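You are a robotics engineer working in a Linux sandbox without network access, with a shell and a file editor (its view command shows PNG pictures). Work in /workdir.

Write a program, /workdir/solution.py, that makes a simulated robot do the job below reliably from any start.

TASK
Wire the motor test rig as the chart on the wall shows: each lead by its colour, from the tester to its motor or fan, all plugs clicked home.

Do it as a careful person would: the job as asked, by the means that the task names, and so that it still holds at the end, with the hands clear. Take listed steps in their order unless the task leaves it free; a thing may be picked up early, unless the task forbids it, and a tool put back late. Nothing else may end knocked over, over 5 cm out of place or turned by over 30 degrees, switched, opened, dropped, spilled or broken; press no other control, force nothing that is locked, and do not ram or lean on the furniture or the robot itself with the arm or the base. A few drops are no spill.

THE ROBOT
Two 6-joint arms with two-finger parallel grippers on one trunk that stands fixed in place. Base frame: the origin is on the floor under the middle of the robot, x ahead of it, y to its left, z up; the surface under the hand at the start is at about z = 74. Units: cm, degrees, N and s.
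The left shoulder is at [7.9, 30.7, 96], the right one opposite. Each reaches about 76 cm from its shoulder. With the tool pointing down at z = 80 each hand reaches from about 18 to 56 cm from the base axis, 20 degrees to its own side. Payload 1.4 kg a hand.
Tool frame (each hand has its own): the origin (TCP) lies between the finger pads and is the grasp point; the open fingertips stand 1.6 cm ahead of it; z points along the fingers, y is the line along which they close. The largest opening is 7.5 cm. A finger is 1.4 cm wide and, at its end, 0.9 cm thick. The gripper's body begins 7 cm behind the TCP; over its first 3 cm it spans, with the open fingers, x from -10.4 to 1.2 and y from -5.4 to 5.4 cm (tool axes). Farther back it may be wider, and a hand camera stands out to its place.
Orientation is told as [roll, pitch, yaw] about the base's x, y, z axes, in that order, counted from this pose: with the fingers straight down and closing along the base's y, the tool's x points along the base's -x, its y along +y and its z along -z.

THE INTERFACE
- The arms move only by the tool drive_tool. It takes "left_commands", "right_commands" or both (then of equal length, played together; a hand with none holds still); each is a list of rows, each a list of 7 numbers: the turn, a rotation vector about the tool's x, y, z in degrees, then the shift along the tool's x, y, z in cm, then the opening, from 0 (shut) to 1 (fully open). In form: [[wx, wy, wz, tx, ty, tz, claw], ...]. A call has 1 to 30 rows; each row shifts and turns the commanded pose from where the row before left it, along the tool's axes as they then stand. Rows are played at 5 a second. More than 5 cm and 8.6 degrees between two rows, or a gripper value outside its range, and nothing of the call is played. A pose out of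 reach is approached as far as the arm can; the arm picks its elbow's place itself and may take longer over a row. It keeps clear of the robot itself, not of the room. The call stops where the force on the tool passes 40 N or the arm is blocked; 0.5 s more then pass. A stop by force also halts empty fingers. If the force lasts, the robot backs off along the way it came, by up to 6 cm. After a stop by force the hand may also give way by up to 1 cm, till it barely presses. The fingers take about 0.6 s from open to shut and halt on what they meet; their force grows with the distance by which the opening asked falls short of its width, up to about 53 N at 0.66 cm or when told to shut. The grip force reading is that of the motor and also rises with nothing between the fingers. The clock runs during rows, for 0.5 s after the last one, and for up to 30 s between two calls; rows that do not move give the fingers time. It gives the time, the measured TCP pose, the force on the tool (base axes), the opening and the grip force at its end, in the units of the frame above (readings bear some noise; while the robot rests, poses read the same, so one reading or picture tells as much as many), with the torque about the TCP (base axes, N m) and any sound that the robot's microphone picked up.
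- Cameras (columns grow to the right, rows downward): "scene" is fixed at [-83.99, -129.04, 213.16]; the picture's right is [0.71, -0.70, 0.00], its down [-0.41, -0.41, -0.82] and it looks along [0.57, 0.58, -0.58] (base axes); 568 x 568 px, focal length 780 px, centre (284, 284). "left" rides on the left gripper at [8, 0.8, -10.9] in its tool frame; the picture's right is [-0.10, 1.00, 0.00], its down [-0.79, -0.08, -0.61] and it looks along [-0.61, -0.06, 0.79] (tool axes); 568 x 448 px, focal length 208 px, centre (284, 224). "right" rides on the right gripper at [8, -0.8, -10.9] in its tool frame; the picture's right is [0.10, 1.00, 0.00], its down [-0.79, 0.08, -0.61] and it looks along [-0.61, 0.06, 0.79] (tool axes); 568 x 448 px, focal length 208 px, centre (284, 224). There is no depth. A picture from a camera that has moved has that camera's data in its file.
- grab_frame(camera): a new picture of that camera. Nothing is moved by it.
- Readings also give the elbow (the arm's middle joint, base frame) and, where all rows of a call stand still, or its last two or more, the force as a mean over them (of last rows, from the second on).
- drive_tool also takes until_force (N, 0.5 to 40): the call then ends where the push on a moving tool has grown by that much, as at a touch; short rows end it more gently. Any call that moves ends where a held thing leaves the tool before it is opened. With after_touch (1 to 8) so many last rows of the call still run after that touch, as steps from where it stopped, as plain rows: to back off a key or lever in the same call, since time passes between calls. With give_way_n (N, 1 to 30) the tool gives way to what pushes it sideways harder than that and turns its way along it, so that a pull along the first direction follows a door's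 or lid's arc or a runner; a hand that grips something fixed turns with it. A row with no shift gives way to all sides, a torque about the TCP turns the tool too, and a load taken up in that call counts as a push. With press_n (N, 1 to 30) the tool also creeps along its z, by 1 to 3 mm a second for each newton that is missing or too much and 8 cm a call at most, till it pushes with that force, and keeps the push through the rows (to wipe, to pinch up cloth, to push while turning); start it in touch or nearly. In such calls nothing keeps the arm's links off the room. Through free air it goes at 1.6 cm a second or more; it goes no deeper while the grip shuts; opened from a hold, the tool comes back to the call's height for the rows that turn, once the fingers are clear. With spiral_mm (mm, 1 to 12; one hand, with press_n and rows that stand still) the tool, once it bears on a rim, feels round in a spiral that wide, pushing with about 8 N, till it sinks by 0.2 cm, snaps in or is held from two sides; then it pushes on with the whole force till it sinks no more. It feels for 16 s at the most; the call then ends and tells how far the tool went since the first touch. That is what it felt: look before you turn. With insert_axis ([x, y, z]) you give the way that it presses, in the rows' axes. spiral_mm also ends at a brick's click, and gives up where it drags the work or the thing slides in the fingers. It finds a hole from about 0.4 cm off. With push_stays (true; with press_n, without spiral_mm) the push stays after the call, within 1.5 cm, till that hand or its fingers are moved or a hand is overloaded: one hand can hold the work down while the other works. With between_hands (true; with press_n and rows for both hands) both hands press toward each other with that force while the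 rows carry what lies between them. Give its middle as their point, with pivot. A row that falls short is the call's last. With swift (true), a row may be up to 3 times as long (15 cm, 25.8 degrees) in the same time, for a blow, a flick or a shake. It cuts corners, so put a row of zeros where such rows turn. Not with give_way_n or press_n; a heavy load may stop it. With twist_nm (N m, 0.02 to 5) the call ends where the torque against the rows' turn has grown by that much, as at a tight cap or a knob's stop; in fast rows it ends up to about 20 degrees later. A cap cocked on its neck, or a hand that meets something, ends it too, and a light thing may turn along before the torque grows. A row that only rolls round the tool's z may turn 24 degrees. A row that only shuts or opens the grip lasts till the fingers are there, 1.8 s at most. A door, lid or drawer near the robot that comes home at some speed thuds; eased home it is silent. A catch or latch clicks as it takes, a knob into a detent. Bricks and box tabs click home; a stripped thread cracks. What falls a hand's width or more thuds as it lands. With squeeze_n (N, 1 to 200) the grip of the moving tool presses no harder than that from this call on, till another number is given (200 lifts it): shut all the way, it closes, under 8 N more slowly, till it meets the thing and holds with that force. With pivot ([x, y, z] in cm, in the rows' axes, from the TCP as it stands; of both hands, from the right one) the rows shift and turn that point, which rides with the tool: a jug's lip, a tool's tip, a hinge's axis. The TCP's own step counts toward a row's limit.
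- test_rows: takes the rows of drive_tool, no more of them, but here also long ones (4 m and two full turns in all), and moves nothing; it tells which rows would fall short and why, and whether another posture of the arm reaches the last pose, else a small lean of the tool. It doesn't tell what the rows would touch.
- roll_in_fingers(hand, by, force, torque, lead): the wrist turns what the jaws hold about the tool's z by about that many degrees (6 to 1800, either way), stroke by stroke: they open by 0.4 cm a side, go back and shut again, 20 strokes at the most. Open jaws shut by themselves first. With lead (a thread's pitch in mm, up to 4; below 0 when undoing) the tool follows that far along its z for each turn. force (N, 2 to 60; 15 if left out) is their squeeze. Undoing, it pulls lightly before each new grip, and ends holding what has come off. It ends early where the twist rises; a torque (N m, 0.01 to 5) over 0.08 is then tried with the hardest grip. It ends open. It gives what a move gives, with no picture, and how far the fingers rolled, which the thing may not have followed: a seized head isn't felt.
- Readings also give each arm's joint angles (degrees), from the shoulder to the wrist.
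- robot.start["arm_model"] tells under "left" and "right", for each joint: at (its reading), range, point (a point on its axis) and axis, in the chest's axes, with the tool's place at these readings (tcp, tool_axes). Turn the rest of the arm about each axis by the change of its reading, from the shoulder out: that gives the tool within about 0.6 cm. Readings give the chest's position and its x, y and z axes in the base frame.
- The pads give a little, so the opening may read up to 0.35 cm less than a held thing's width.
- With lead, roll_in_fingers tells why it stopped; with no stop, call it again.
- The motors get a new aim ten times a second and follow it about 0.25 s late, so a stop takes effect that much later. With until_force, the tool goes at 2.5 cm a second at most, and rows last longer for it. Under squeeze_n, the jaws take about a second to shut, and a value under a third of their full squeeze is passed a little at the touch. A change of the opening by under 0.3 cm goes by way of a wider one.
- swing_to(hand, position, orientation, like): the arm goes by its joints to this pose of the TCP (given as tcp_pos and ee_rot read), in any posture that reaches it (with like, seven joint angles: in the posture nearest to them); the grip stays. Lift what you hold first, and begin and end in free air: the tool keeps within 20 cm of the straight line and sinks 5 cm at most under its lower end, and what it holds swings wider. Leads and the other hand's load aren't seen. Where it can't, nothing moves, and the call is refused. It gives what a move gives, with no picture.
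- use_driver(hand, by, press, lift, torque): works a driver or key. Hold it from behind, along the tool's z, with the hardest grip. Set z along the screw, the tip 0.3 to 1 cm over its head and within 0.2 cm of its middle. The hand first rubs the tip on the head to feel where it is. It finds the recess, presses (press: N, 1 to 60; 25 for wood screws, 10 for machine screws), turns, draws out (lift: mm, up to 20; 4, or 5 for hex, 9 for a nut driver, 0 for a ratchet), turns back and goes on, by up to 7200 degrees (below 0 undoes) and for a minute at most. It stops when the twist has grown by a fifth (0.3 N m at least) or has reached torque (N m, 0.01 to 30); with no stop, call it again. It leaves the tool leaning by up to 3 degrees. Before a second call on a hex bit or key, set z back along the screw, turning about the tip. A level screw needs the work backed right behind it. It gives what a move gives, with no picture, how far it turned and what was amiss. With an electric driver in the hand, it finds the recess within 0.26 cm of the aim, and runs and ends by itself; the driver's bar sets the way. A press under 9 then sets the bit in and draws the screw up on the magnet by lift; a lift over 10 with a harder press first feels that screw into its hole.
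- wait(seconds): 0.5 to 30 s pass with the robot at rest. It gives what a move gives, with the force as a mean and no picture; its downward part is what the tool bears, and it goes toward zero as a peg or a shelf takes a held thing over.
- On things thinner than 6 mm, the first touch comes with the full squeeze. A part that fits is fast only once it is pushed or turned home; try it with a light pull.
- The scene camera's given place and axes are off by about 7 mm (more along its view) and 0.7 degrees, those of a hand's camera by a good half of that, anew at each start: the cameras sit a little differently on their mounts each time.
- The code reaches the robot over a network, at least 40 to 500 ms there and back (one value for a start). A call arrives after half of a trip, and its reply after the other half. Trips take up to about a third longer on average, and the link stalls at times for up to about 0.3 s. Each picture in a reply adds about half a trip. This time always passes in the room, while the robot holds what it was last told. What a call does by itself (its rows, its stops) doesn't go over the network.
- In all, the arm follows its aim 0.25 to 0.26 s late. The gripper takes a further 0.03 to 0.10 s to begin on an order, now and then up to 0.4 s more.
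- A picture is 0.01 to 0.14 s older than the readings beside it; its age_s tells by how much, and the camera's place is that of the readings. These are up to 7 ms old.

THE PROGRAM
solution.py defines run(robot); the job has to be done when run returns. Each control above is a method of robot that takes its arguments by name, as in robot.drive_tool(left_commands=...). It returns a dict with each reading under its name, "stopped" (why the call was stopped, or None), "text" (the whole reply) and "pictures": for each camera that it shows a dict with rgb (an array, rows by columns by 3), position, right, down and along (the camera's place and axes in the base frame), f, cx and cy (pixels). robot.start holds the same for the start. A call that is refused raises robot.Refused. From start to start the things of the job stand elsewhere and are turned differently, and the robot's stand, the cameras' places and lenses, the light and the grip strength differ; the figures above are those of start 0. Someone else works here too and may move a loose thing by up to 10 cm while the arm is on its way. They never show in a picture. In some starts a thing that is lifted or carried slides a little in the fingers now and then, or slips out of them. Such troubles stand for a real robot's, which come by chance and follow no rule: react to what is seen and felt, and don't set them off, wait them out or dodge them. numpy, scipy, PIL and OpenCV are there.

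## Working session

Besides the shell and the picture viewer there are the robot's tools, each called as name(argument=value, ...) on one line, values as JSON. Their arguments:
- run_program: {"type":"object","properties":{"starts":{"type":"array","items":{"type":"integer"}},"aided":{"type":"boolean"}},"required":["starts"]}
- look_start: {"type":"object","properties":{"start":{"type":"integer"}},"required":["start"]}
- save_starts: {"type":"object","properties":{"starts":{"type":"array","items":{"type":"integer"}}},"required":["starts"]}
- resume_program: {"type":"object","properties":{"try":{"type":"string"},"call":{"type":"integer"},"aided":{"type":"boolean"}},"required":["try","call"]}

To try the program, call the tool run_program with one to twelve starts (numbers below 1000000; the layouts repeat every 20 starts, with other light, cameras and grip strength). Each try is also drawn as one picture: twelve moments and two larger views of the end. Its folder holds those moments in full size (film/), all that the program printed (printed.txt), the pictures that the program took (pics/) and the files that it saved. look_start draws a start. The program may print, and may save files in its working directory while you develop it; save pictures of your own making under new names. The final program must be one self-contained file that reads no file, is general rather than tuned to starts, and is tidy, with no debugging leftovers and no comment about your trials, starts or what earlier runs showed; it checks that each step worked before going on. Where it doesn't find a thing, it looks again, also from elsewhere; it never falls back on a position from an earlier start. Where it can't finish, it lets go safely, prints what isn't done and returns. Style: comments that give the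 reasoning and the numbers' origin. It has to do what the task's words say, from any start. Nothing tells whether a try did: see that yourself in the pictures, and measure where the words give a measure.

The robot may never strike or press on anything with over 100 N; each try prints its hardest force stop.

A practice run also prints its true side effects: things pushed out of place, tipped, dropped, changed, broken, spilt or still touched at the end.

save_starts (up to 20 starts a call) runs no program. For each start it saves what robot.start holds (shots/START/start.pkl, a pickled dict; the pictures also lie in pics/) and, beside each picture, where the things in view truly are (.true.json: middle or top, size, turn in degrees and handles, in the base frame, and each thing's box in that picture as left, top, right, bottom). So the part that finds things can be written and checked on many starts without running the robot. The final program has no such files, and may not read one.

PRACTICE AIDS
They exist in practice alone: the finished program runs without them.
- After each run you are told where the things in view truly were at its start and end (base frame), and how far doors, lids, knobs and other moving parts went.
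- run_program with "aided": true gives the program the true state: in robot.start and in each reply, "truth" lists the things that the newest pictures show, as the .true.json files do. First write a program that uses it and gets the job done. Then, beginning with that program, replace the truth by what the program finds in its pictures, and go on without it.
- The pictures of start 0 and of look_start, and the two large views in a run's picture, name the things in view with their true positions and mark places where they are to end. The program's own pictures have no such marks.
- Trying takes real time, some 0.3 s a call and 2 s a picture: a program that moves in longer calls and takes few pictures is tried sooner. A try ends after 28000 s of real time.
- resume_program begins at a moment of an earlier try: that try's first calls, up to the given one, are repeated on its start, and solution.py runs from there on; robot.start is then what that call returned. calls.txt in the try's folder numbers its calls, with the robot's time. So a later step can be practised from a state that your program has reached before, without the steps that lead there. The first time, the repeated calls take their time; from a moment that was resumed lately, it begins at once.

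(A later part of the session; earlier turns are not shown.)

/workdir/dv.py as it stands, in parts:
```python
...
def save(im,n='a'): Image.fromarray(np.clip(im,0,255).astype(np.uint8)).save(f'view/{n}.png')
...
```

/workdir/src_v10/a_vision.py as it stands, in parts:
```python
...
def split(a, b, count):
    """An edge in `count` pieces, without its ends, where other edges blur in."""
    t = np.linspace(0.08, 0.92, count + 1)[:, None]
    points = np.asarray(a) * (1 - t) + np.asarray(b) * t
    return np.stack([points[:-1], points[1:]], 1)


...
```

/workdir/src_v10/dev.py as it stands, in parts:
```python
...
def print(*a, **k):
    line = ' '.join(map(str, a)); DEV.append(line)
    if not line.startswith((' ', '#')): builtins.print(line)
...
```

run_program(starts=[600,601,602,603,604,605,606,607,608,609,610,611])

```text
start 600: the program ran to its end; ended at 1704 s after 1242 calls; force stops 0; side effects: none; picture: runs/035_start600/film.png
truly, at the start (base frame, cm): red lead middle [28.6, -24.0, 74.4]; red plug middle [37.9, -19.1, 74.6], turned -83.0 degrees; red plug middle [40.2, -25.2, 74.6], turned -84.0 degrees; green lead middle [26.5, 14.6, 74.3]; green plug middle [37.4, 14.2, 74.6], turned -106.0 degrees; green plug middle [36.0, 9.2, 74.6], turned -106.0 degrees; blue lead middle [28.0, -28.3, 74.4]; blue plug middle [38.4, -31.3, 74.6], turned -120.0 degrees; blue plug middle [36.1, -35.8, 74.6], turned -119.0 degrees; yellow lead middle [36.0, -1.2, 74.3]; yellow plug middle [46.1, 3.3, 74.6], turned -79.0 degrees; yellow plug middle [46.7, -1.8, 74.6], turned -79.0 degrees; white lead middle [34.0, -8.9, 74.4]; white plug middle [44.5, -9.0, 74.6], turned -106.0 degrees; white plug middle [44.2, -13.4, 74.6], turned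 -106.0 degrees
truly, at the end (base frame, cm): red lead middle [41.4, 6.2, 76.5]; red plug middle [49.8, -1.3, 78.0], turned -92.0 degrees; red plug middle [49.8, 13.4, 78.1], turned -88.0 degrees; green lead middle [40.8, 0.8, 76.6]; green plug middle [49.8, -5.1, 78.0], turned -90.0 degrees; green plug middle [49.8, 6.0, 78.0], turned -89.0 degrees; blue lead middle [39.9, -16.2, 75.7]; blue plug middle [49.8, -8.8, 77.8], turned -89.0 degrees; blue plug middle [49.8, -23.4, 78.0], turned -91.0 degrees; yellow lead middle [41.6, -21.2, 76.1]; yellow plug middle [49.8, -30.0, 78.0], turned -90.0 degrees; yellow plug middle [49.7, -12.6, 78.0], turned -85.0 degrees; white lead middle [40.4, -25.8, 76.2]; white plug middle [49.8, -16.2, 77.9], turned -90.0 degrees; white plug middle [49.7, -36.4, 78.0], turned -95.0 degrees; folded orange t-shirt middle [19.0, -66.6, 77.1], turned -89.0 degrees
green lead: the plug didn't click home
red lead: the plug didn't click home
red lead: the plug slipped out
white lead: the plug isn't as it was
green lead: the plug sits askew in the fingers
green lead: the plug sits askew in the fingers
green lead: the plug sits askew in the fingers
All ten plugs are clicked home.

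start 601: the program ran to its end; ended at 749 s after 461 calls; force stops 0; side effects: none; picture: runs/035_start601/film.png
truly, at the start (base frame, cm): red lead middle [28.4, -16.9, 74.3]; red plug middle [35.8, -8.8, 74.6], turned -57.0 degrees; red plug middle [38.7, -13.2, 74.6], turned -57.0 degrees; green lead middle [33.8, 22.2, 74.4]; green plug middle [42.7, 28.9, 74.6], turned -63.0 degrees; green plug middle [44.1, 24.5, 74.6], turned -66.0 degrees; blue lead middle [35.1, -15.3, 74.5]; blue plug middle [45.2, -11.8, 74.6], turned -84.0 degrees; blue plug middle [45.7, -16.9, 74.6], turned -84.0 degrees; yellow lead middle [34.5, 16.2, 74.4]; yellow plug middle [44.9, 19.4, 74.6], turned -84.0 degrees; yellow plug middle [45.3, 14.3, 74.6], turned -87.0 degrees; white lead middle [31.6, -5.4, 74.3]; white plug middle [38.6, 3.0, 74.6], turned -54.0 degrees; white plug middle [41.7, -1.2, 74.6], turned -54.0 degrees
truly, at the end (base frame, cm): red lead middle [41.1, 16.2, 76.5]; red plug middle [49.8, 8.7, 78.1], turned -94.0 degrees; red plug middle [49.7, 23.4, 78.0], turned -88.0 degrees; green lead middle [39.6, 10.3, 76.1]; green plug middle [49.7, 16.0, 78.1], turned -90.0 degrees; green plug middle [49.8, 4.9, 78.0], turned -90.0 degrees; blue lead middle [41.4, -5.8, 76.3]; blue plug middle [49.8, -13.5, 77.9], turned -91.0 degrees; blue plug middle [49.8, 1.2, 78.0], turned -90.0 degrees; yellow lead middle [41.3, -11.2, 76.8]; yellow plug middle [49.8, -20.0, 78.0], turned -90.0 degrees; yellow plug middle [49.8, -2.5, 78.0], turned -88.0 degrees; white lead middle [41.9, -16.2, 76.8]; white plug middle [49.8, -26.4, 78.0], turned -92.0 degrees; white plug middle [49.8, -6.3, 78.1], turned -88.0 degrees; folded orange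 t-shirt middle [19.0, -56.6, 77.1], turned -89.0 degrees
yellow lead: the fingers didn't close on the plug alone
All ten plugs are clicked home.

start 602: the program ran to its end; ended at 604 s after 428 calls; force stops 0; side effects: none; picture: runs/035_start602/film.png
truly, at the start (base frame, cm): red lead middle [34.0, -12.3, 74.3]; red plug middle [44.4, -9.0, 74.6], turned -86.0 degrees; red plug middle [44.8, -14.2, 74.6], turned -86.0 degrees; green lead middle [33.7, 30.2, 74.3]; green plug middle [44.3, 27.5, 74.6], turned -118.0 degrees; green plug middle [41.8, 22.9, 74.6], turned -118.0 degrees; blue lead middle [27.3, -14.8, 74.4]; blue plug middle [37.4, -10.7, 74.6], turned -82.0 degrees; blue plug middle [38.2, -15.9, 74.6], turned -80.0 degrees; yellow lead middle [35.0, 7.4, 74.3]; yellow plug middle [44.5, 11.7, 74.6], turned -71.0 degrees; yellow plug middle [46.2, 6.8, 74.6], turned -71.0 degrees; white lead middle [30.5, 0.3, 74.3]; white plug middle [40.4, 4.9, 74.6], turned -79.0 degrees; white plug middle [41.4, -0.2, 74.6], turned -79.0 degrees; folded orange t-shirt middle [19.0, -56.6, 77.1], turned -89.0 degrees
truly, at the end (base frame, cm): red lead middle [41.1, 16.1, 76.5]; red plug middle [49.8, 8.6, 78.1], turned -91.0 degrees; red plug middle [49.8, 23.4, 78.0], turned -88.0 degrees; green lead middle [39.6, 10.4, 76.1]; green plug middle [49.8, 16.0, 78.0], turned -90.0 degrees; green plug middle [49.8, 4.9, 78.1], turned -91.0 degrees; blue lead middle [39.9, -6.2, 75.9]; blue plug middle [49.8, 1.2, 78.0], turned -90.0 degrees; blue plug middle [49.8, -13.5, 78.0], turned -90.0 degrees; yellow lead middle [41.8, -11.1, 76.6]; yellow plug middle [49.8, -20.0, 77.9], turned -90.0 degrees; yellow plug middle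 [49.8, -2.5, 78.0], turned -88.0 degrees; white lead middle [40.6, -15.5, 76.3]; white plug middle [49.8, -6.2, 78.0], turned -88.0 degrees; white plug middle [49.8, -26.5, 78.0], turned -90.0 degrees; folded orange t-shirt middle [19.0, -56.6, 77.1], turned -89.0 degrees
green lead: the plug slipped out
All ten plugs are clicked home.

start 603: the program ran to its end; ended at 900 s after 614 calls; force stops 0; side effects: none; picture: runs/035_start603/film.png
truly, at the start (base frame, cm): red lead middle [24.9, -23.8, 74.3]; red plug middle [32.6, -16.0, 74.6], turned -58.0 degrees; red plug middle [35.3, -20.4, 74.6], turned -58.0 degrees; green lead middle [30.6, 7.8, 74.4]; green plug middle [39.5, 14.0, 74.6], turned -70.0 degrees; green plug middle [41.6, 9.1, 74.6], turned -69.0 degrees; blue lead middle [22.5, -34.5, 74.3]; blue plug middle [33.1, -31.7, 74.6], turned -89.0 degrees; blue plug middle [33.2, -36.9, 74.6], turned -89.0 degrees; yellow lead middle [30.7, 3.2, 74.4]; yellow plug middle [41.9, 2.0, 74.6], turned -109.0 degrees; yellow plug middle [39.3, -2.9, 74.6], turned -107.0 degrees; white lead middle [23.9, -7.1, 74.3]; white plug middle [34.7, -5.4, 74.6], turned -95.0 degrees; white plug middle [34.2, -10.6, 74.6], turned -95.0 degrees
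truly, at the end (base frame, cm): red lead middle [34.9, 6.0, 76.2]; red plug middle [44.8, 13.5, 78.0], turned -90.0 degrees; red plug middle [44.8, -1.4, 78.1], turned -91.0 degrees; green lead middle [34.7, 0.3, 75.9]; green plug middle [44.8, 6.0, 78.0], turned -89.0 degrees; green plug middle [44.8, -5.1, 78.1], turned -90.0 degrees; blue lead middle [36.3, -16.1, 76.3]; blue plug middle [44.8, -23.5, 78.0], turned -90.0 degrees; blue plug middle [44.8, -8.8, 78.0], turned -90.0 degrees; yellow lead middle [36.6, -21.1, 76.4]; yellow plug middle [44.8, -30.0, 77.9], turned -90.0 degrees; yellow plug middle [44.8, -12.5, 78.0], turned -89.0 degrees; white lead middle [35.6, -26.4, 76.0]; white plug middle [44.8, -16.2, 78.0], turned -89.0 degrees; white plug middle [44.8, -36.5, 78.0], turned -91.0 degrees; folded orange t-shirt middle [14.0, -66.6, 77.1], turned -89.0 degrees
All ten plugs are clicked home.

start 604: the program ran to its end; ended at 851 s after 490 calls; force stops 0; side effects: none; picture: runs/035_start604/film.png
truly, at the start (base frame, cm): red lead middle [36.3, -16.4, 74.3]; red plug middle [45.4, -10.3, 74.6], turned -71.0 degrees; red plug middle [47.2, -15.2, 74.6], turned -70.0 degrees; green lead middle [35.2, 25.8, 74.4]; green plug middle [45.1, 30.3, 74.6], turned -79.0 degrees; green plug middle [46.1, 25.2, 74.6], turned -80.0 degrees; blue lead middle [27.7, -19.6, 74.4]; blue plug middle [38.3, -16.2, 74.6], turned -82.0 degrees; blue plug middle [38.3, -21.1, 74.6], turned -85.0 degrees; yellow lead middle [35.7, 17.9, 74.3]; yellow plug middle [46.2, 14.8, 74.6], turned -120.0 degrees; yellow plug middle [43.6, 10.3, 74.6], turned -120.0 degrees; white lead middle [34.8, 7.6, 74.3]; white plug middle [45.4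, 5.1, 74.6], turned -117.0 degrees; white plug middle [43.0, 0.4, 74.6], turned -117.0 degrees; folded orange t-shirt middle [19.1, -56.6, 77.1], turned -89.0 degrees
truly, at the end (base frame, cm): red lead middle [41.1, 16.1, 76.5]; red plug middle [49.7, 8.6, 78.1], turned -91.0 degrees; red plug middle [49.8, 23.5, 78.0], turned -88.0 degrees; green lead middle [39.6, 10.4, 76.1]; green plug middle [49.8, 16.0, 78.0], turned -89.0 degrees; green plug middle [49.8, 4.9, 78.1], turned -90.0 degrees; blue lead middle [41.3, -6.3, 76.4]; blue plug middle [49.8, -13.4, 78.1], turned -91.0 degrees; blue plug middle [49.8, 1.2, 78.1], turned -89.0 degrees; yellow lead middle [41.4, -11.1, 76.8]; yellow plug middle [49.9, -20.0, 78.0], turned -90.0 degrees; yellow plug middle [49.8, -2.5, 78.1], turned -89.0 degrees; white lead middle [41.9, -16.3, 76.8]; white plug middle [49.9, -26.5, 78.0], turned -90.0 degrees; white plug middle [49.8, -6.2, 78.0], turned -88.0 degrees; folded orange t-shirt middle [19.1, -56.6, 77.1], turned -89.0 degrees
All ten plugs are clicked home.

start 605: the program ran to its end; ended at 775 s after 510 calls; force stops 0; side effects: none; picture: runs/035_start605/film.png
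truly, at the start (base frame, cm): red lead middle [25.1, -10.8, 74.3]; red plug middle [35.5, -6.8, 74.6], turned -81.0 degrees; red plug middle [35.9, -11.9, 74.6], turned -82.0 degrees; green lead middle [15.1, 14.6, 74.1]; green plug middle [25.9, 16.9, 74.6], turned -92.0 degrees; green plug middle [25.4, 11.5, 74.6], turned -91.0 degrees; blue lead middle [30.4, -19.0, 74.3]; blue plug middle [40.9, -20.0, 74.6], turned -111.0 degrees; blue plug middle [39.9, -25.2, 74.6], turned -113.0 degrees; yellow lead middle [31.7, 15.6, 74.3]; yellow plug middle [42.5, 17.5, 74.6], turned -94.0 degrees; yellow plug middle [42.3, 12.3, 74.6], turned -94.0 degrees; white lead middle [30.3, 7.1, 74.3]; white plug middle [41.3, 8.0, 74.6], turned -101.0 degrees; white plug middle [40.3, 2.9, 74.6], turned -101.0 degrees
truly, at the end (base frame, cm): red lead middle [36.2, 16.0, 76.5]; red plug middle [44.8, 8.6, 78.1], turned -90.0 degrees; red plug middle [44.8, 23.4, 78.1], turned -88.0 degrees; green lead middle [34.5, 10.5, 76.2]; green plug middle [44.7, 16.0, 78.1], turned -91.0 degrees; green plug middle [44.8, 4.9, 78.0], turned -90.0 degrees; blue lead middle [36.2, -6.0, 76.5]; blue plug middle [44.7, -13.4, 78.1], turned -93.0 degrees; blue plug middle [44.8, 1.2, 78.0], turned -89.0 degrees; yellow lead middle [35.1, -11.1, 76.0]; yellow plug middle [44.8, -2.5, 78.1], turned -89.0 degrees; yellow plug middle [44.7, -19.9, 78.0], turned -91.0 degrees; white lead middle [35.5, -16.3, 76.1]; white plug middle [44.8, -6.2, 78.0], turned -89.0 degrees; white plug middle [44.8, -26.4, 78.0], turned -94.0 degrees; folded orange t-shirt middle [14.1, -56.6, 77.1], turned -89.0 degrees
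All ten plugs are clicked home.

start 606: the program ran to its end; ended at 1065 s after 640 calls; force stops 0; side effects: none; picture: runs/035_start606/film.png
truly, at the start (base frame, cm): red lead middle [21.4, -7.9, 74.4]; red plug middle [31.7, -3.6, 74.6], turned -82.0 degrees; red plug middle [32.2, -9.7, 74.6], turned -85.0 degrees; green lead middle [28.2, 14.2, 74.4]; green plug middle [38.9, 17.2, 74.6], turned -86.0 degrees; green plug middle [38.6, 13.2, 74.6], turned -80.0 degrees; blue lead middle [26.0, -32.0, 74.3]; blue plug middle [35.8, -27.2, 74.6], turned -78.0 degrees; blue plug middle [36.9, -32.2, 74.6], turned -78.0 degrees; yellow lead middle [29.3, 9.1, 74.3]; yellow plug middle [40.1, 7.0, 74.6], turned -113.0 degrees; yellow plug middle [37.9, 2.5, 74.6], turned -113.0 degrees; white lead middle [28.8, -3.2, 74.3]; white plug middle [39.7, -3.9, 74.6], turned -107.0 degrees; white plug middle [38.2, -8.9, 74.6], turned -102.0 degrees
truly, at the end (base frame, cm): red lead middle [34.8, 11.1, 76.3]; red plug middle [44.8, 18.5, 78.0], turned -91.0 degrees; red plug middle [44.8, 3.6, 78.1], turned -90.0 degrees; green lead middle [34.7, 5.4, 76.1]; green plug middle [44.8, 11.0, 78.0], turned -90.0 degrees; green plug middle [44.8, -0.1, 78.1], turned -91.0 degrees; blue lead middle [36.4, -11.2, 76.3]; blue plug middle [44.7, -18.4, 78.1], turned -93.0 degrees; blue plug middle [44.8, -3.8, 78.0], turned -89.0 degrees; yellow lead middle [36.3, -16.6, 77.1]; yellow plug middle [44.8, -25.0, 78.1], turned -91.0 degrees; yellow plug middle [44.8, -7.6, 78.0], turned -85.0 degrees; white lead middle [35.4, -21.2, 76.2]; white plug middle [44.7, -11.3, 78.1], turned -87.0 degrees; white plug middle [44.8, -31.4, 78.0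], turned -92.0 degrees; folded orange t-shirt middle [14.0, -61.6, 77.1], turned -89.0 degrees
white lead: the plug didn't click home
All ten plugs are clicked home.

start 607: the program ran to its end; ended at 658 s after 450 calls; force stops 0; side effects: none; picture: runs/035_start607/film.png
truly, at the start (base frame, cm): red lead middle [29.1, -13.0, 74.3]; red plug middle [40.0, -11.8, 74.6], turned -97.0 degrees; red plug middle [39.3, -17.0, 74.6], turned -97.0 degrees; green lead middle [29.7, 19.6, 74.3]; green plug middle [39.3, 24.9, 74.6], turned -75.0 degrees; green plug middle [40.7, 19.8, 74.6], turned -75.0 degrees; blue lead middle [21.5, -18.9, 74.3]; blue plug middle [32.1, -21.5, 74.6], turned -117.0 degrees; blue plug middle [29.8, -26.1, 74.6], turned -117.0 degrees; yellow lead middle [24.6, 11.9, 74.3]; yellow plug middle [35.3, 9.5, 74.6], turned -117.0 degrees; yellow plug middle [33.0, 4.8, 74.6], turned -117.0 degrees; white lead middle [27.7, -2.6, 74.3]; white plug middle [38.2, 0.6, 74.6], turned -87.0 degrees; white plug middle [38.4, -4.5, 74.6], turned -87.0 degrees
truly, at the end (base frame, cm): red lead middle [36.2, 11.0, 76.5]; red plug middle [44.8, 3.6, 78.0], turned -90.0 degrees; red plug middle [44.8, 18.4, 78.1], turned -88.0 degrees; green lead middle [34.6, 5.3, 76.1]; green plug middle [44.8, 11.0, 78.0], turned -90.0 degrees; green plug middle [44.8, -0.1, 78.0], turned -90.0 degrees; blue lead middle [36.4, -11.0, 76.3]; blue plug middle [44.8, -18.4, 78.0], turned -92.0 degrees; blue plug middle [44.8, -3.9, 78.0], turned -89.0 degrees; yellow lead middle [36.4, -16.2, 76.6]; yellow plug middle [44.8, -25.0, 77.9], turned -90.0 degrees; yellow plug middle [44.8, -7.6, 78.0], turned -88.0 degrees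; white lead middle [37.0, -21.5, 76.8]; white plug middle [44.9, -31.5, 78.0], turned -90.0 degrees; white plug middle [44.8, -11.3, 78.0], turned -87.0 degrees; folded orange t-shirt middle [14.0, -61.6, 77.1], turned -89.0 degrees
All ten plugs are clicked home.

start 608: the program ran to its end; ended at 992 s after 531 calls; force stops 0; side effects: none; picture: runs/035_start608/film.png
truly, at the start (base frame, cm): red lead middle [29.3, -23.8, 74.3]; red plug middle [36.8, -16.2, 74.6], turned -63.0 degrees; red plug middle [39.9, -20.4, 74.6], turned -58.0 degrees; green lead middle [24.4, 0.3, 74.3]; green plug middle [33.5, 6.3, 74.6], turned -70.0 degrees; green plug middle [35.2, 1.4, 74.6], turned -70.0 degrees; blue lead middle [24.9, -27.1, 74.4]; blue plug middle [35.9, -26.0, 74.6], turned -97.0 degrees; blue plug middle [35.0, -30.9, 74.6], turned -94.0 degrees; yellow lead middle [35.5, 3.2, 74.4]; yellow plug middle [44.7, 9.6, 74.6], turned -76.0 degrees; yellow plug middle [46.0, 4.5, 74.6], turned -76.0 degrees; white lead middle [36.2, -4.7, 74.3]; white plug middle [47.1, -4.9, 74.6], turned -105.0 degrees; white plug middle [45.8, -9.9, 74.6], turned -105.0 degrees
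truly, at the end (base frame, cm): red lead middle [41.2, 6.1, 76.5]; red plug middle [49.8, -1.4, 78.1], turned -91.0 degrees; red plug middle [49.8, 13.4, 78.1], turned -88.0 degrees; green lead middle [40.7, 0.4, 76.3]; green plug middle [49.8, -5.1, 78.1], turned -90.0 degrees; green plug middle [49.7, 5.9, 78.1], turned -87.0 degrees; blue lead middle [41.3, -16.2, 76.3]; blue plug middle [49.8, -23.4, 78.0], turned -92.0 degrees; blue plug middle [49.7, -8.9, 78.0], turned -89.0 degrees; yellow lead middle [41.5, -21.0, 76.6]; yellow plug middle [49.8, -30.0, 78.1], turned -92.0 degrees; yellow plug middle [49.8, -12.6, 78.0], turned -88.0 degrees; white lead middle [40.6, -26.6, 76.0]; white plug middle [49.8, -16.3, 78.0], turned -88.0 degrees; white plug middle [49.7, -36.5, 78.0], turned -91.0 degrees; folded orange t-shirt middle [19.0, -66.6, 77.1], turned -89.0 degrees
All ten plugs are clicked home.

start 609: the program ran to its end; ended at 719 s after 478 calls; force stops 0; side effects: none; picture: runs/035_start609/film.png
truly, at the start (base frame, cm): red lead middle [28.8, -13.9, 74.5]; red plug middle [37.7, -7.4, 74.6], turned -68.0 degrees; red plug middle [39.5, -12.3, 74.6], turned -66.0 degrees; green lead middle [29.2, 16.9, 74.4]; green plug middle [38.1, 23.2, 74.6], turned -68.0 degrees; green plug middle [39.8, 18.5, 74.6], turned -69.0 degrees; blue lead middle [28.4, -20.7, 74.4]; blue plug middle [39.4, -21.1, 74.6], turned -104.0 degrees; blue plug middle [37.8, -26.1, 74.6], turned -106.0 degrees; yellow lead middle [30.8, 11.4, 74.4]; yellow plug middle [41.3, 14.2, 74.6], turned -87.0 degrees; yellow plug middle [41.6, 9.3, 74.6], turned -89.0 degrees; white lead middle [35.1, -11.4, 74.3]; white plug middle [45.5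, -8.2, 74.6], turned -86.0 degrees; white plug middle [46.0, -13.4, 74.6], turned -86.0 degrees
truly, at the end (base frame, cm): red lead middle [41.0, 16.1, 76.6]; red plug middle [49.8, 8.7, 78.0], turned -93.0 degrees; red plug middle [49.7, 23.4, 78.1], turned -88.0 degrees; green lead middle [39.5, 10.3, 76.3]; green plug middle [49.8, 4.9, 78.0], turned 90.0 degrees; green plug middle [49.7, 16.1, 78.0], turned 89.0 degrees; blue lead middle [41.3, -6.1, 76.3]; blue plug middle [49.8, -13.4, 78.0], turned -91.0 degrees; blue plug middle [49.8, 1.2, 78.0], turned -89.0 degrees; yellow lead middle [41.2, -11.1, 76.7]; yellow plug middle [49.8, -20.0, 77.8], turned -90.0 degrees; yellow plug middle [49.8, -2.5, 78.0], turned -89.0 degrees; white lead middle [40.5, -16.3, 76.2]; white plug middle [49.8, -6.2, 78.0], turned -88.0 degrees; white plug middle [49.7, -26.4, 78.2], turned -91.0 degrees; folded orange t-shirt middle [19.1, -56.6, 77.1], turned -89.0 degrees
All ten plugs are clicked home.

start 610: the program ran to its end; ended at 756 s after 436 calls; force stops 0; side effects: none; picture: runs/035_start610/film.png
truly, at the start (base frame, cm): red lead middle [26.6, -5.8, 74.4]; red plug middle [36.7, -10.1, 74.6], turned -125.0 degrees; red plug middle [33.5, -14.4, 74.6], turned -128.0 degrees; green lead middle [27.5, 23.1, 74.3]; green plug middle [38.4, 24.2, 74.6], turned -98.0 degrees; green plug middle [37.7, 19.1, 74.6], turned -98.0 degrees; blue lead middle [30.0, -18.4, 74.3]; blue plug middle [40.9, -15.5, 74.6], turned -103.0 degrees; blue plug middle [39.8, -20.6, 74.6], turned -103.0 degrees; yellow lead middle [26.9, 13.8, 74.3]; yellow plug middle [37.8, 14.7, 74.6], turned -99.0 degrees; yellow plug middle [37.0,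 9.6, 74.6], turned -99.0 degrees; white lead middle [30.2, -5.6, 74.4]; white plug middle [39.5, 0.2, 74.6], turned -73.0 degrees; white plug middle [41.1, -4.8, 74.6], turned -71.0 degrees
truly, at the end (base frame, cm): red lead middle [36.2, 16.2, 76.5]; red plug middle [44.8, 8.6, 78.1], turned -91.0 degrees; red plug middle [44.8, 23.5, 78.0], turned -90.0 degrees; green lead middle [34.5, 10.5, 76.2]; green plug middle [44.8, 16.0, 78.0], turned -90.0 degrees; green plug middle [44.7, 4.9, 78.0], turned -91.0 degrees; blue lead middle [35.1, -7.4, 76.0]; blue plug middle [44.7, 1.2, 78.1], turned -89.0 degrees; blue plug middle [44.8, -13.5, 78.0], turned -90.0 degrees; yellow lead middle [36.6, -11.3, 76.5]; yellow plug middle [44.8, -20.0, 78.0], turned -90.0 degrees; yellow plug middle [44.8, -2.6, 78.0], turned -87.0 degrees; white lead middle [36.6, -16.3, 77.0]; white plug middle [44.7, -26.4, 78.0], turned -92.0 degrees; white plug middle [44.8, -6.2, 78.1], turned -90.0 degrees; folded orange t-shirt middle [14.1, -56.6, 77.1], turned -89.0 degrees
All ten plugs are clicked home.

start 611: the program ran to its end; ended at 661 s after 479 calls; force stops 0; side effects: none; picture: runs/035_start611/film.png
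truly, at the start (base frame, cm): red lead middle [27.9, -12.2, 74.3]; red plug middle [38.5, -9.6, 74.6], turned -90.0 degrees; red plug middle [38.5, -14.8, 74.6], turned -90.0 degrees; green lead middle [24.1, 22.5, 74.3]; green plug middle [35.0, 23.0, 74.6], turned -102.0 degrees; green plug middle [34.0, 17.9, 74.6], turned -101.0 degrees; blue lead middle [32.2, -22.6, 74.3]; blue plug middle [42.8, -19.7, 74.6], turned -88.0 degrees; blue plug middle [42.9, -24.9, 74.6], turned -88.0 degrees; yellow lead middle [29.7, 13.1, 74.3]; yellow plug middle [40.6, 11.8, 74.6], turned -111.0 degrees; yellow plug middle [38.8, 6.9, 74.6], turned -110.0 degrees; white lead middle [34.6, -4.7, 74.3]; white plug middle [45.5, -3.2, 74.6], turned -96.0 degrees; white plug middle [44.9, -8.4, 74.6], turned -96.0 degrees
truly, at the end (base frame, cm): red lead middle [39.8, 16.0, 76.2]; red plug middle [49.7, 23.5, 77.9], turned -90.0 degrees; red plug middle [49.7, 8.6, 78.1], turned -91.0 degrees; green lead middle [39.6, 10.5, 76.2]; green plug middle [49.8, 16.0, 78.0], turned -90.0 degrees; green plug middle [49.8, 4.9, 78.1], turned -90.0 degrees; blue lead middle [41.3, -6.0, 76.4]; blue plug middle [49.8, -13.4, 78.1], turned -93.0 degrees; blue plug middle [49.8, 1.2, 78.1], turned -89.0 degrees; yellow lead middle [41.3, -11.0, 76.5]; yellow plug middle [49.8, -19.9, 77.9], turned -91.0 degrees; yellow plug middle [49.8, -2.6, 78.0], turned -88.0 degrees; white lead middle [40.6, -16.4, 76.1]; white plug middle [49.8, -6.3, 78.0], turned -88.0 degrees; white plug middle [49.7, -26.4, 78.2], turned -93.0 degrees; folded orange t-shirt middle [19.0, -56.6, 77.1], turned -89.0 degrees
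All ten plugs are clicked home.
```

View /workdir/runs/035_start600/film.png

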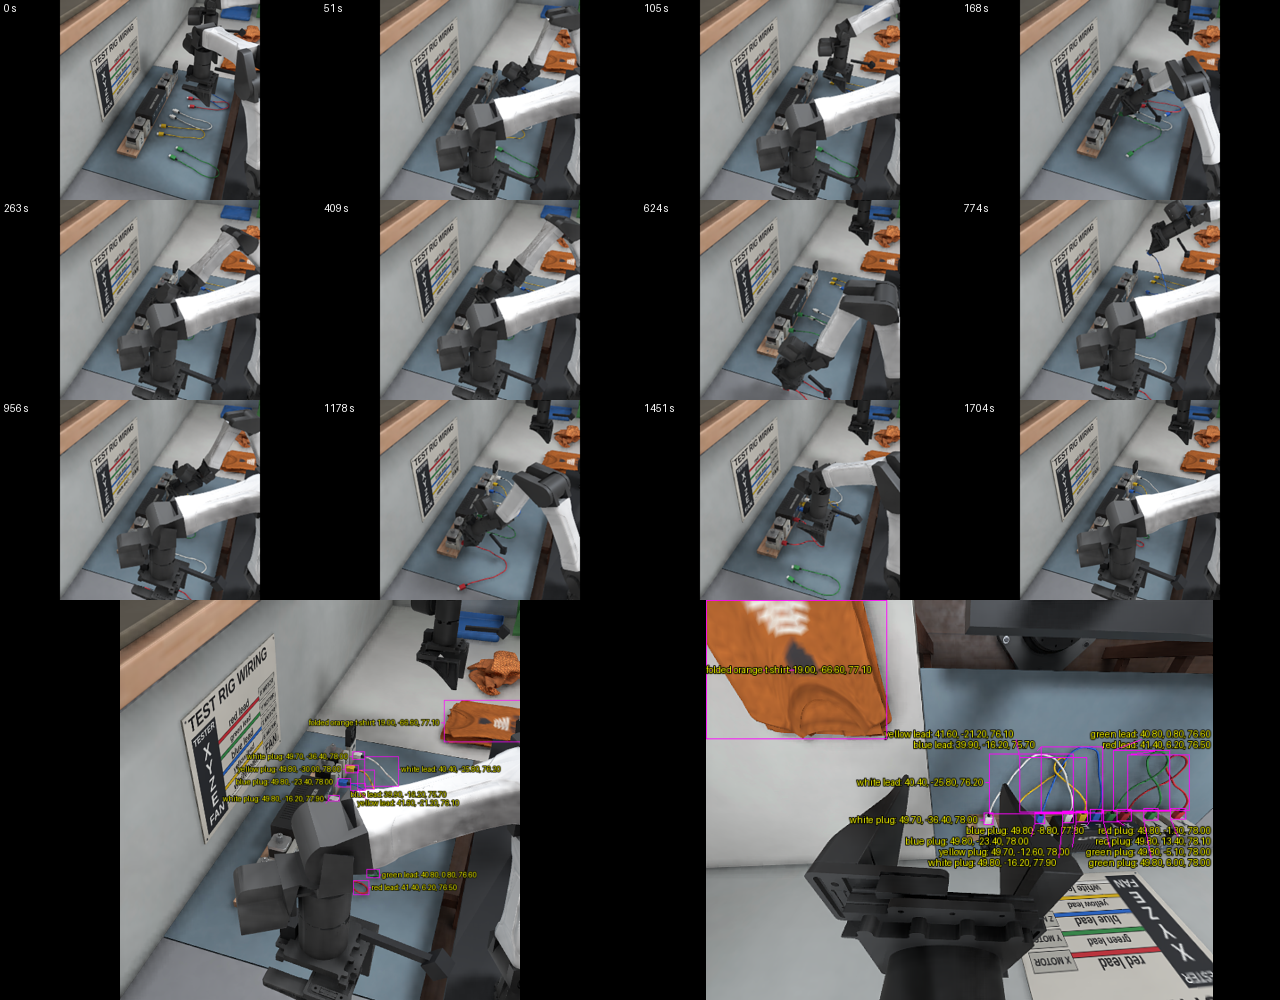

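```bash
cd /workdir && cmp solution.py final_v2.py && ls runs/035_start600 runs/035_start600/film | head -40 && head -5 runs/035_start600/calls.txt && for s in 600 601 602 603 604 605 606 607 608 609 610 611; do echo "$s: $(grep -c -i thud runs/035_start$s/calls.txt) thuds"; done
```

```text
runs/035_start600:
calls.txt
film
film.png
pics
printed.txt
solution.py

runs/035_start600/film:
00_0s.png
01_51s.png
02_105s.png
03_168s.png
04_263s.png
05_409s.png
06_624s.png
07_774s.png
08_956s.png
09_1178s.png
10_1451s.png
11_1704s.png
1 2.8 s drive_tool
2 4.2 s drive_tool
3 5.2 s wait
4 5.3 s grab_frame
5 6.9 s drive_tool
600: 0 thuds
601: 0 thuds
602: 0 thuds
603: 0 thuds
604: 0 thuds
605: 0 thuds
606: 0 thuds
607: 0 thuds
608: 0 thuds
609: 0 thuds
610: 0 thuds
611: 0 thuds
```

```bash
cd /workdir && ls runs/035_start600/pics | tail -8 && python3 - <<'EOF'
import glob, numpy as np
from PIL import Image, ImageDraw
rows=[]
for s in range(600,612):
    fs=sorted([f for f in glob.glob(f'runs/035_start{s}/pics/*') if f.endswith(('.png','.jpg'))], key=lambda f:int(f.split('/')[-1].split('_')[0]))
    print(s,len(fs),[f.split('/')[-1] for f in fs[-3:]])
EOF
```

```text
991_right.json
991_right.png
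993_right.json
993_right.png
996_left.json
996_left.png
998_left.json
998_left.png
600 367 ['1301_left.png', '1305_right.png', '1307_right.png']
601 133 ['502_left.png', '504_left.png', '507_right.png']
602 125 ['465_left.png', '467_left.png', '470_right.png']
603 188 ['660_left.png', '663_right.png', '665_right.png']
604 144 ['535_left.png', '537_left.png', '540_right.png']
605 150 ['550_left.png', '552_left.png', '555_right.png']
606 178 ['688_left.png', '691_right.png', '694_right.png']
607 132 ['490_left.png', '493_right.png', '495_right.png']
608 154 ['577_left.png', '580_right.png', '582_right.png']
609 139 ['520_left.png', '522_left.png', '526_right.png']
610 132 ['477_left.png', '479_left.png', '482_right.png']
611 141 ['519_left.png', '523_right.png', '525_right.png']
```

```bash
cd /workdir && cat > ends.py <<'EOF'
import glob, sys
from PIL import Image, ImageDraw
run=sys.argv[1]; starts=sys.argv[2:]
W,H=300,170
im=Image.new('RGB',(W*6,H*((len(starts)+1)//2)))
for k,s in enumerate(starts):
    fs=sorted(glob.glob(f'runs/{run}_start{s}/pics/*.png'), key=lambda f:int(f.split('/')[-1].split('_')[0]))
    for j,f in enumerate(fs[-3:]):
        p=Image.open(f).convert('RGB').crop((104,120,464,324)).rotate(180).resize((W,H))
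        ImageDraw.Draw(p).text((3,3),f'{s}',fill=(255,255,0))
        im.paste(p,(((k%2)*3+j)*W,(k//2)*H))
im.save('view/a.png')
EOF
python3 ends.py 035 600 601 602 603 604 605 606 607 608 609 610 611
```

```text
(no output)
```

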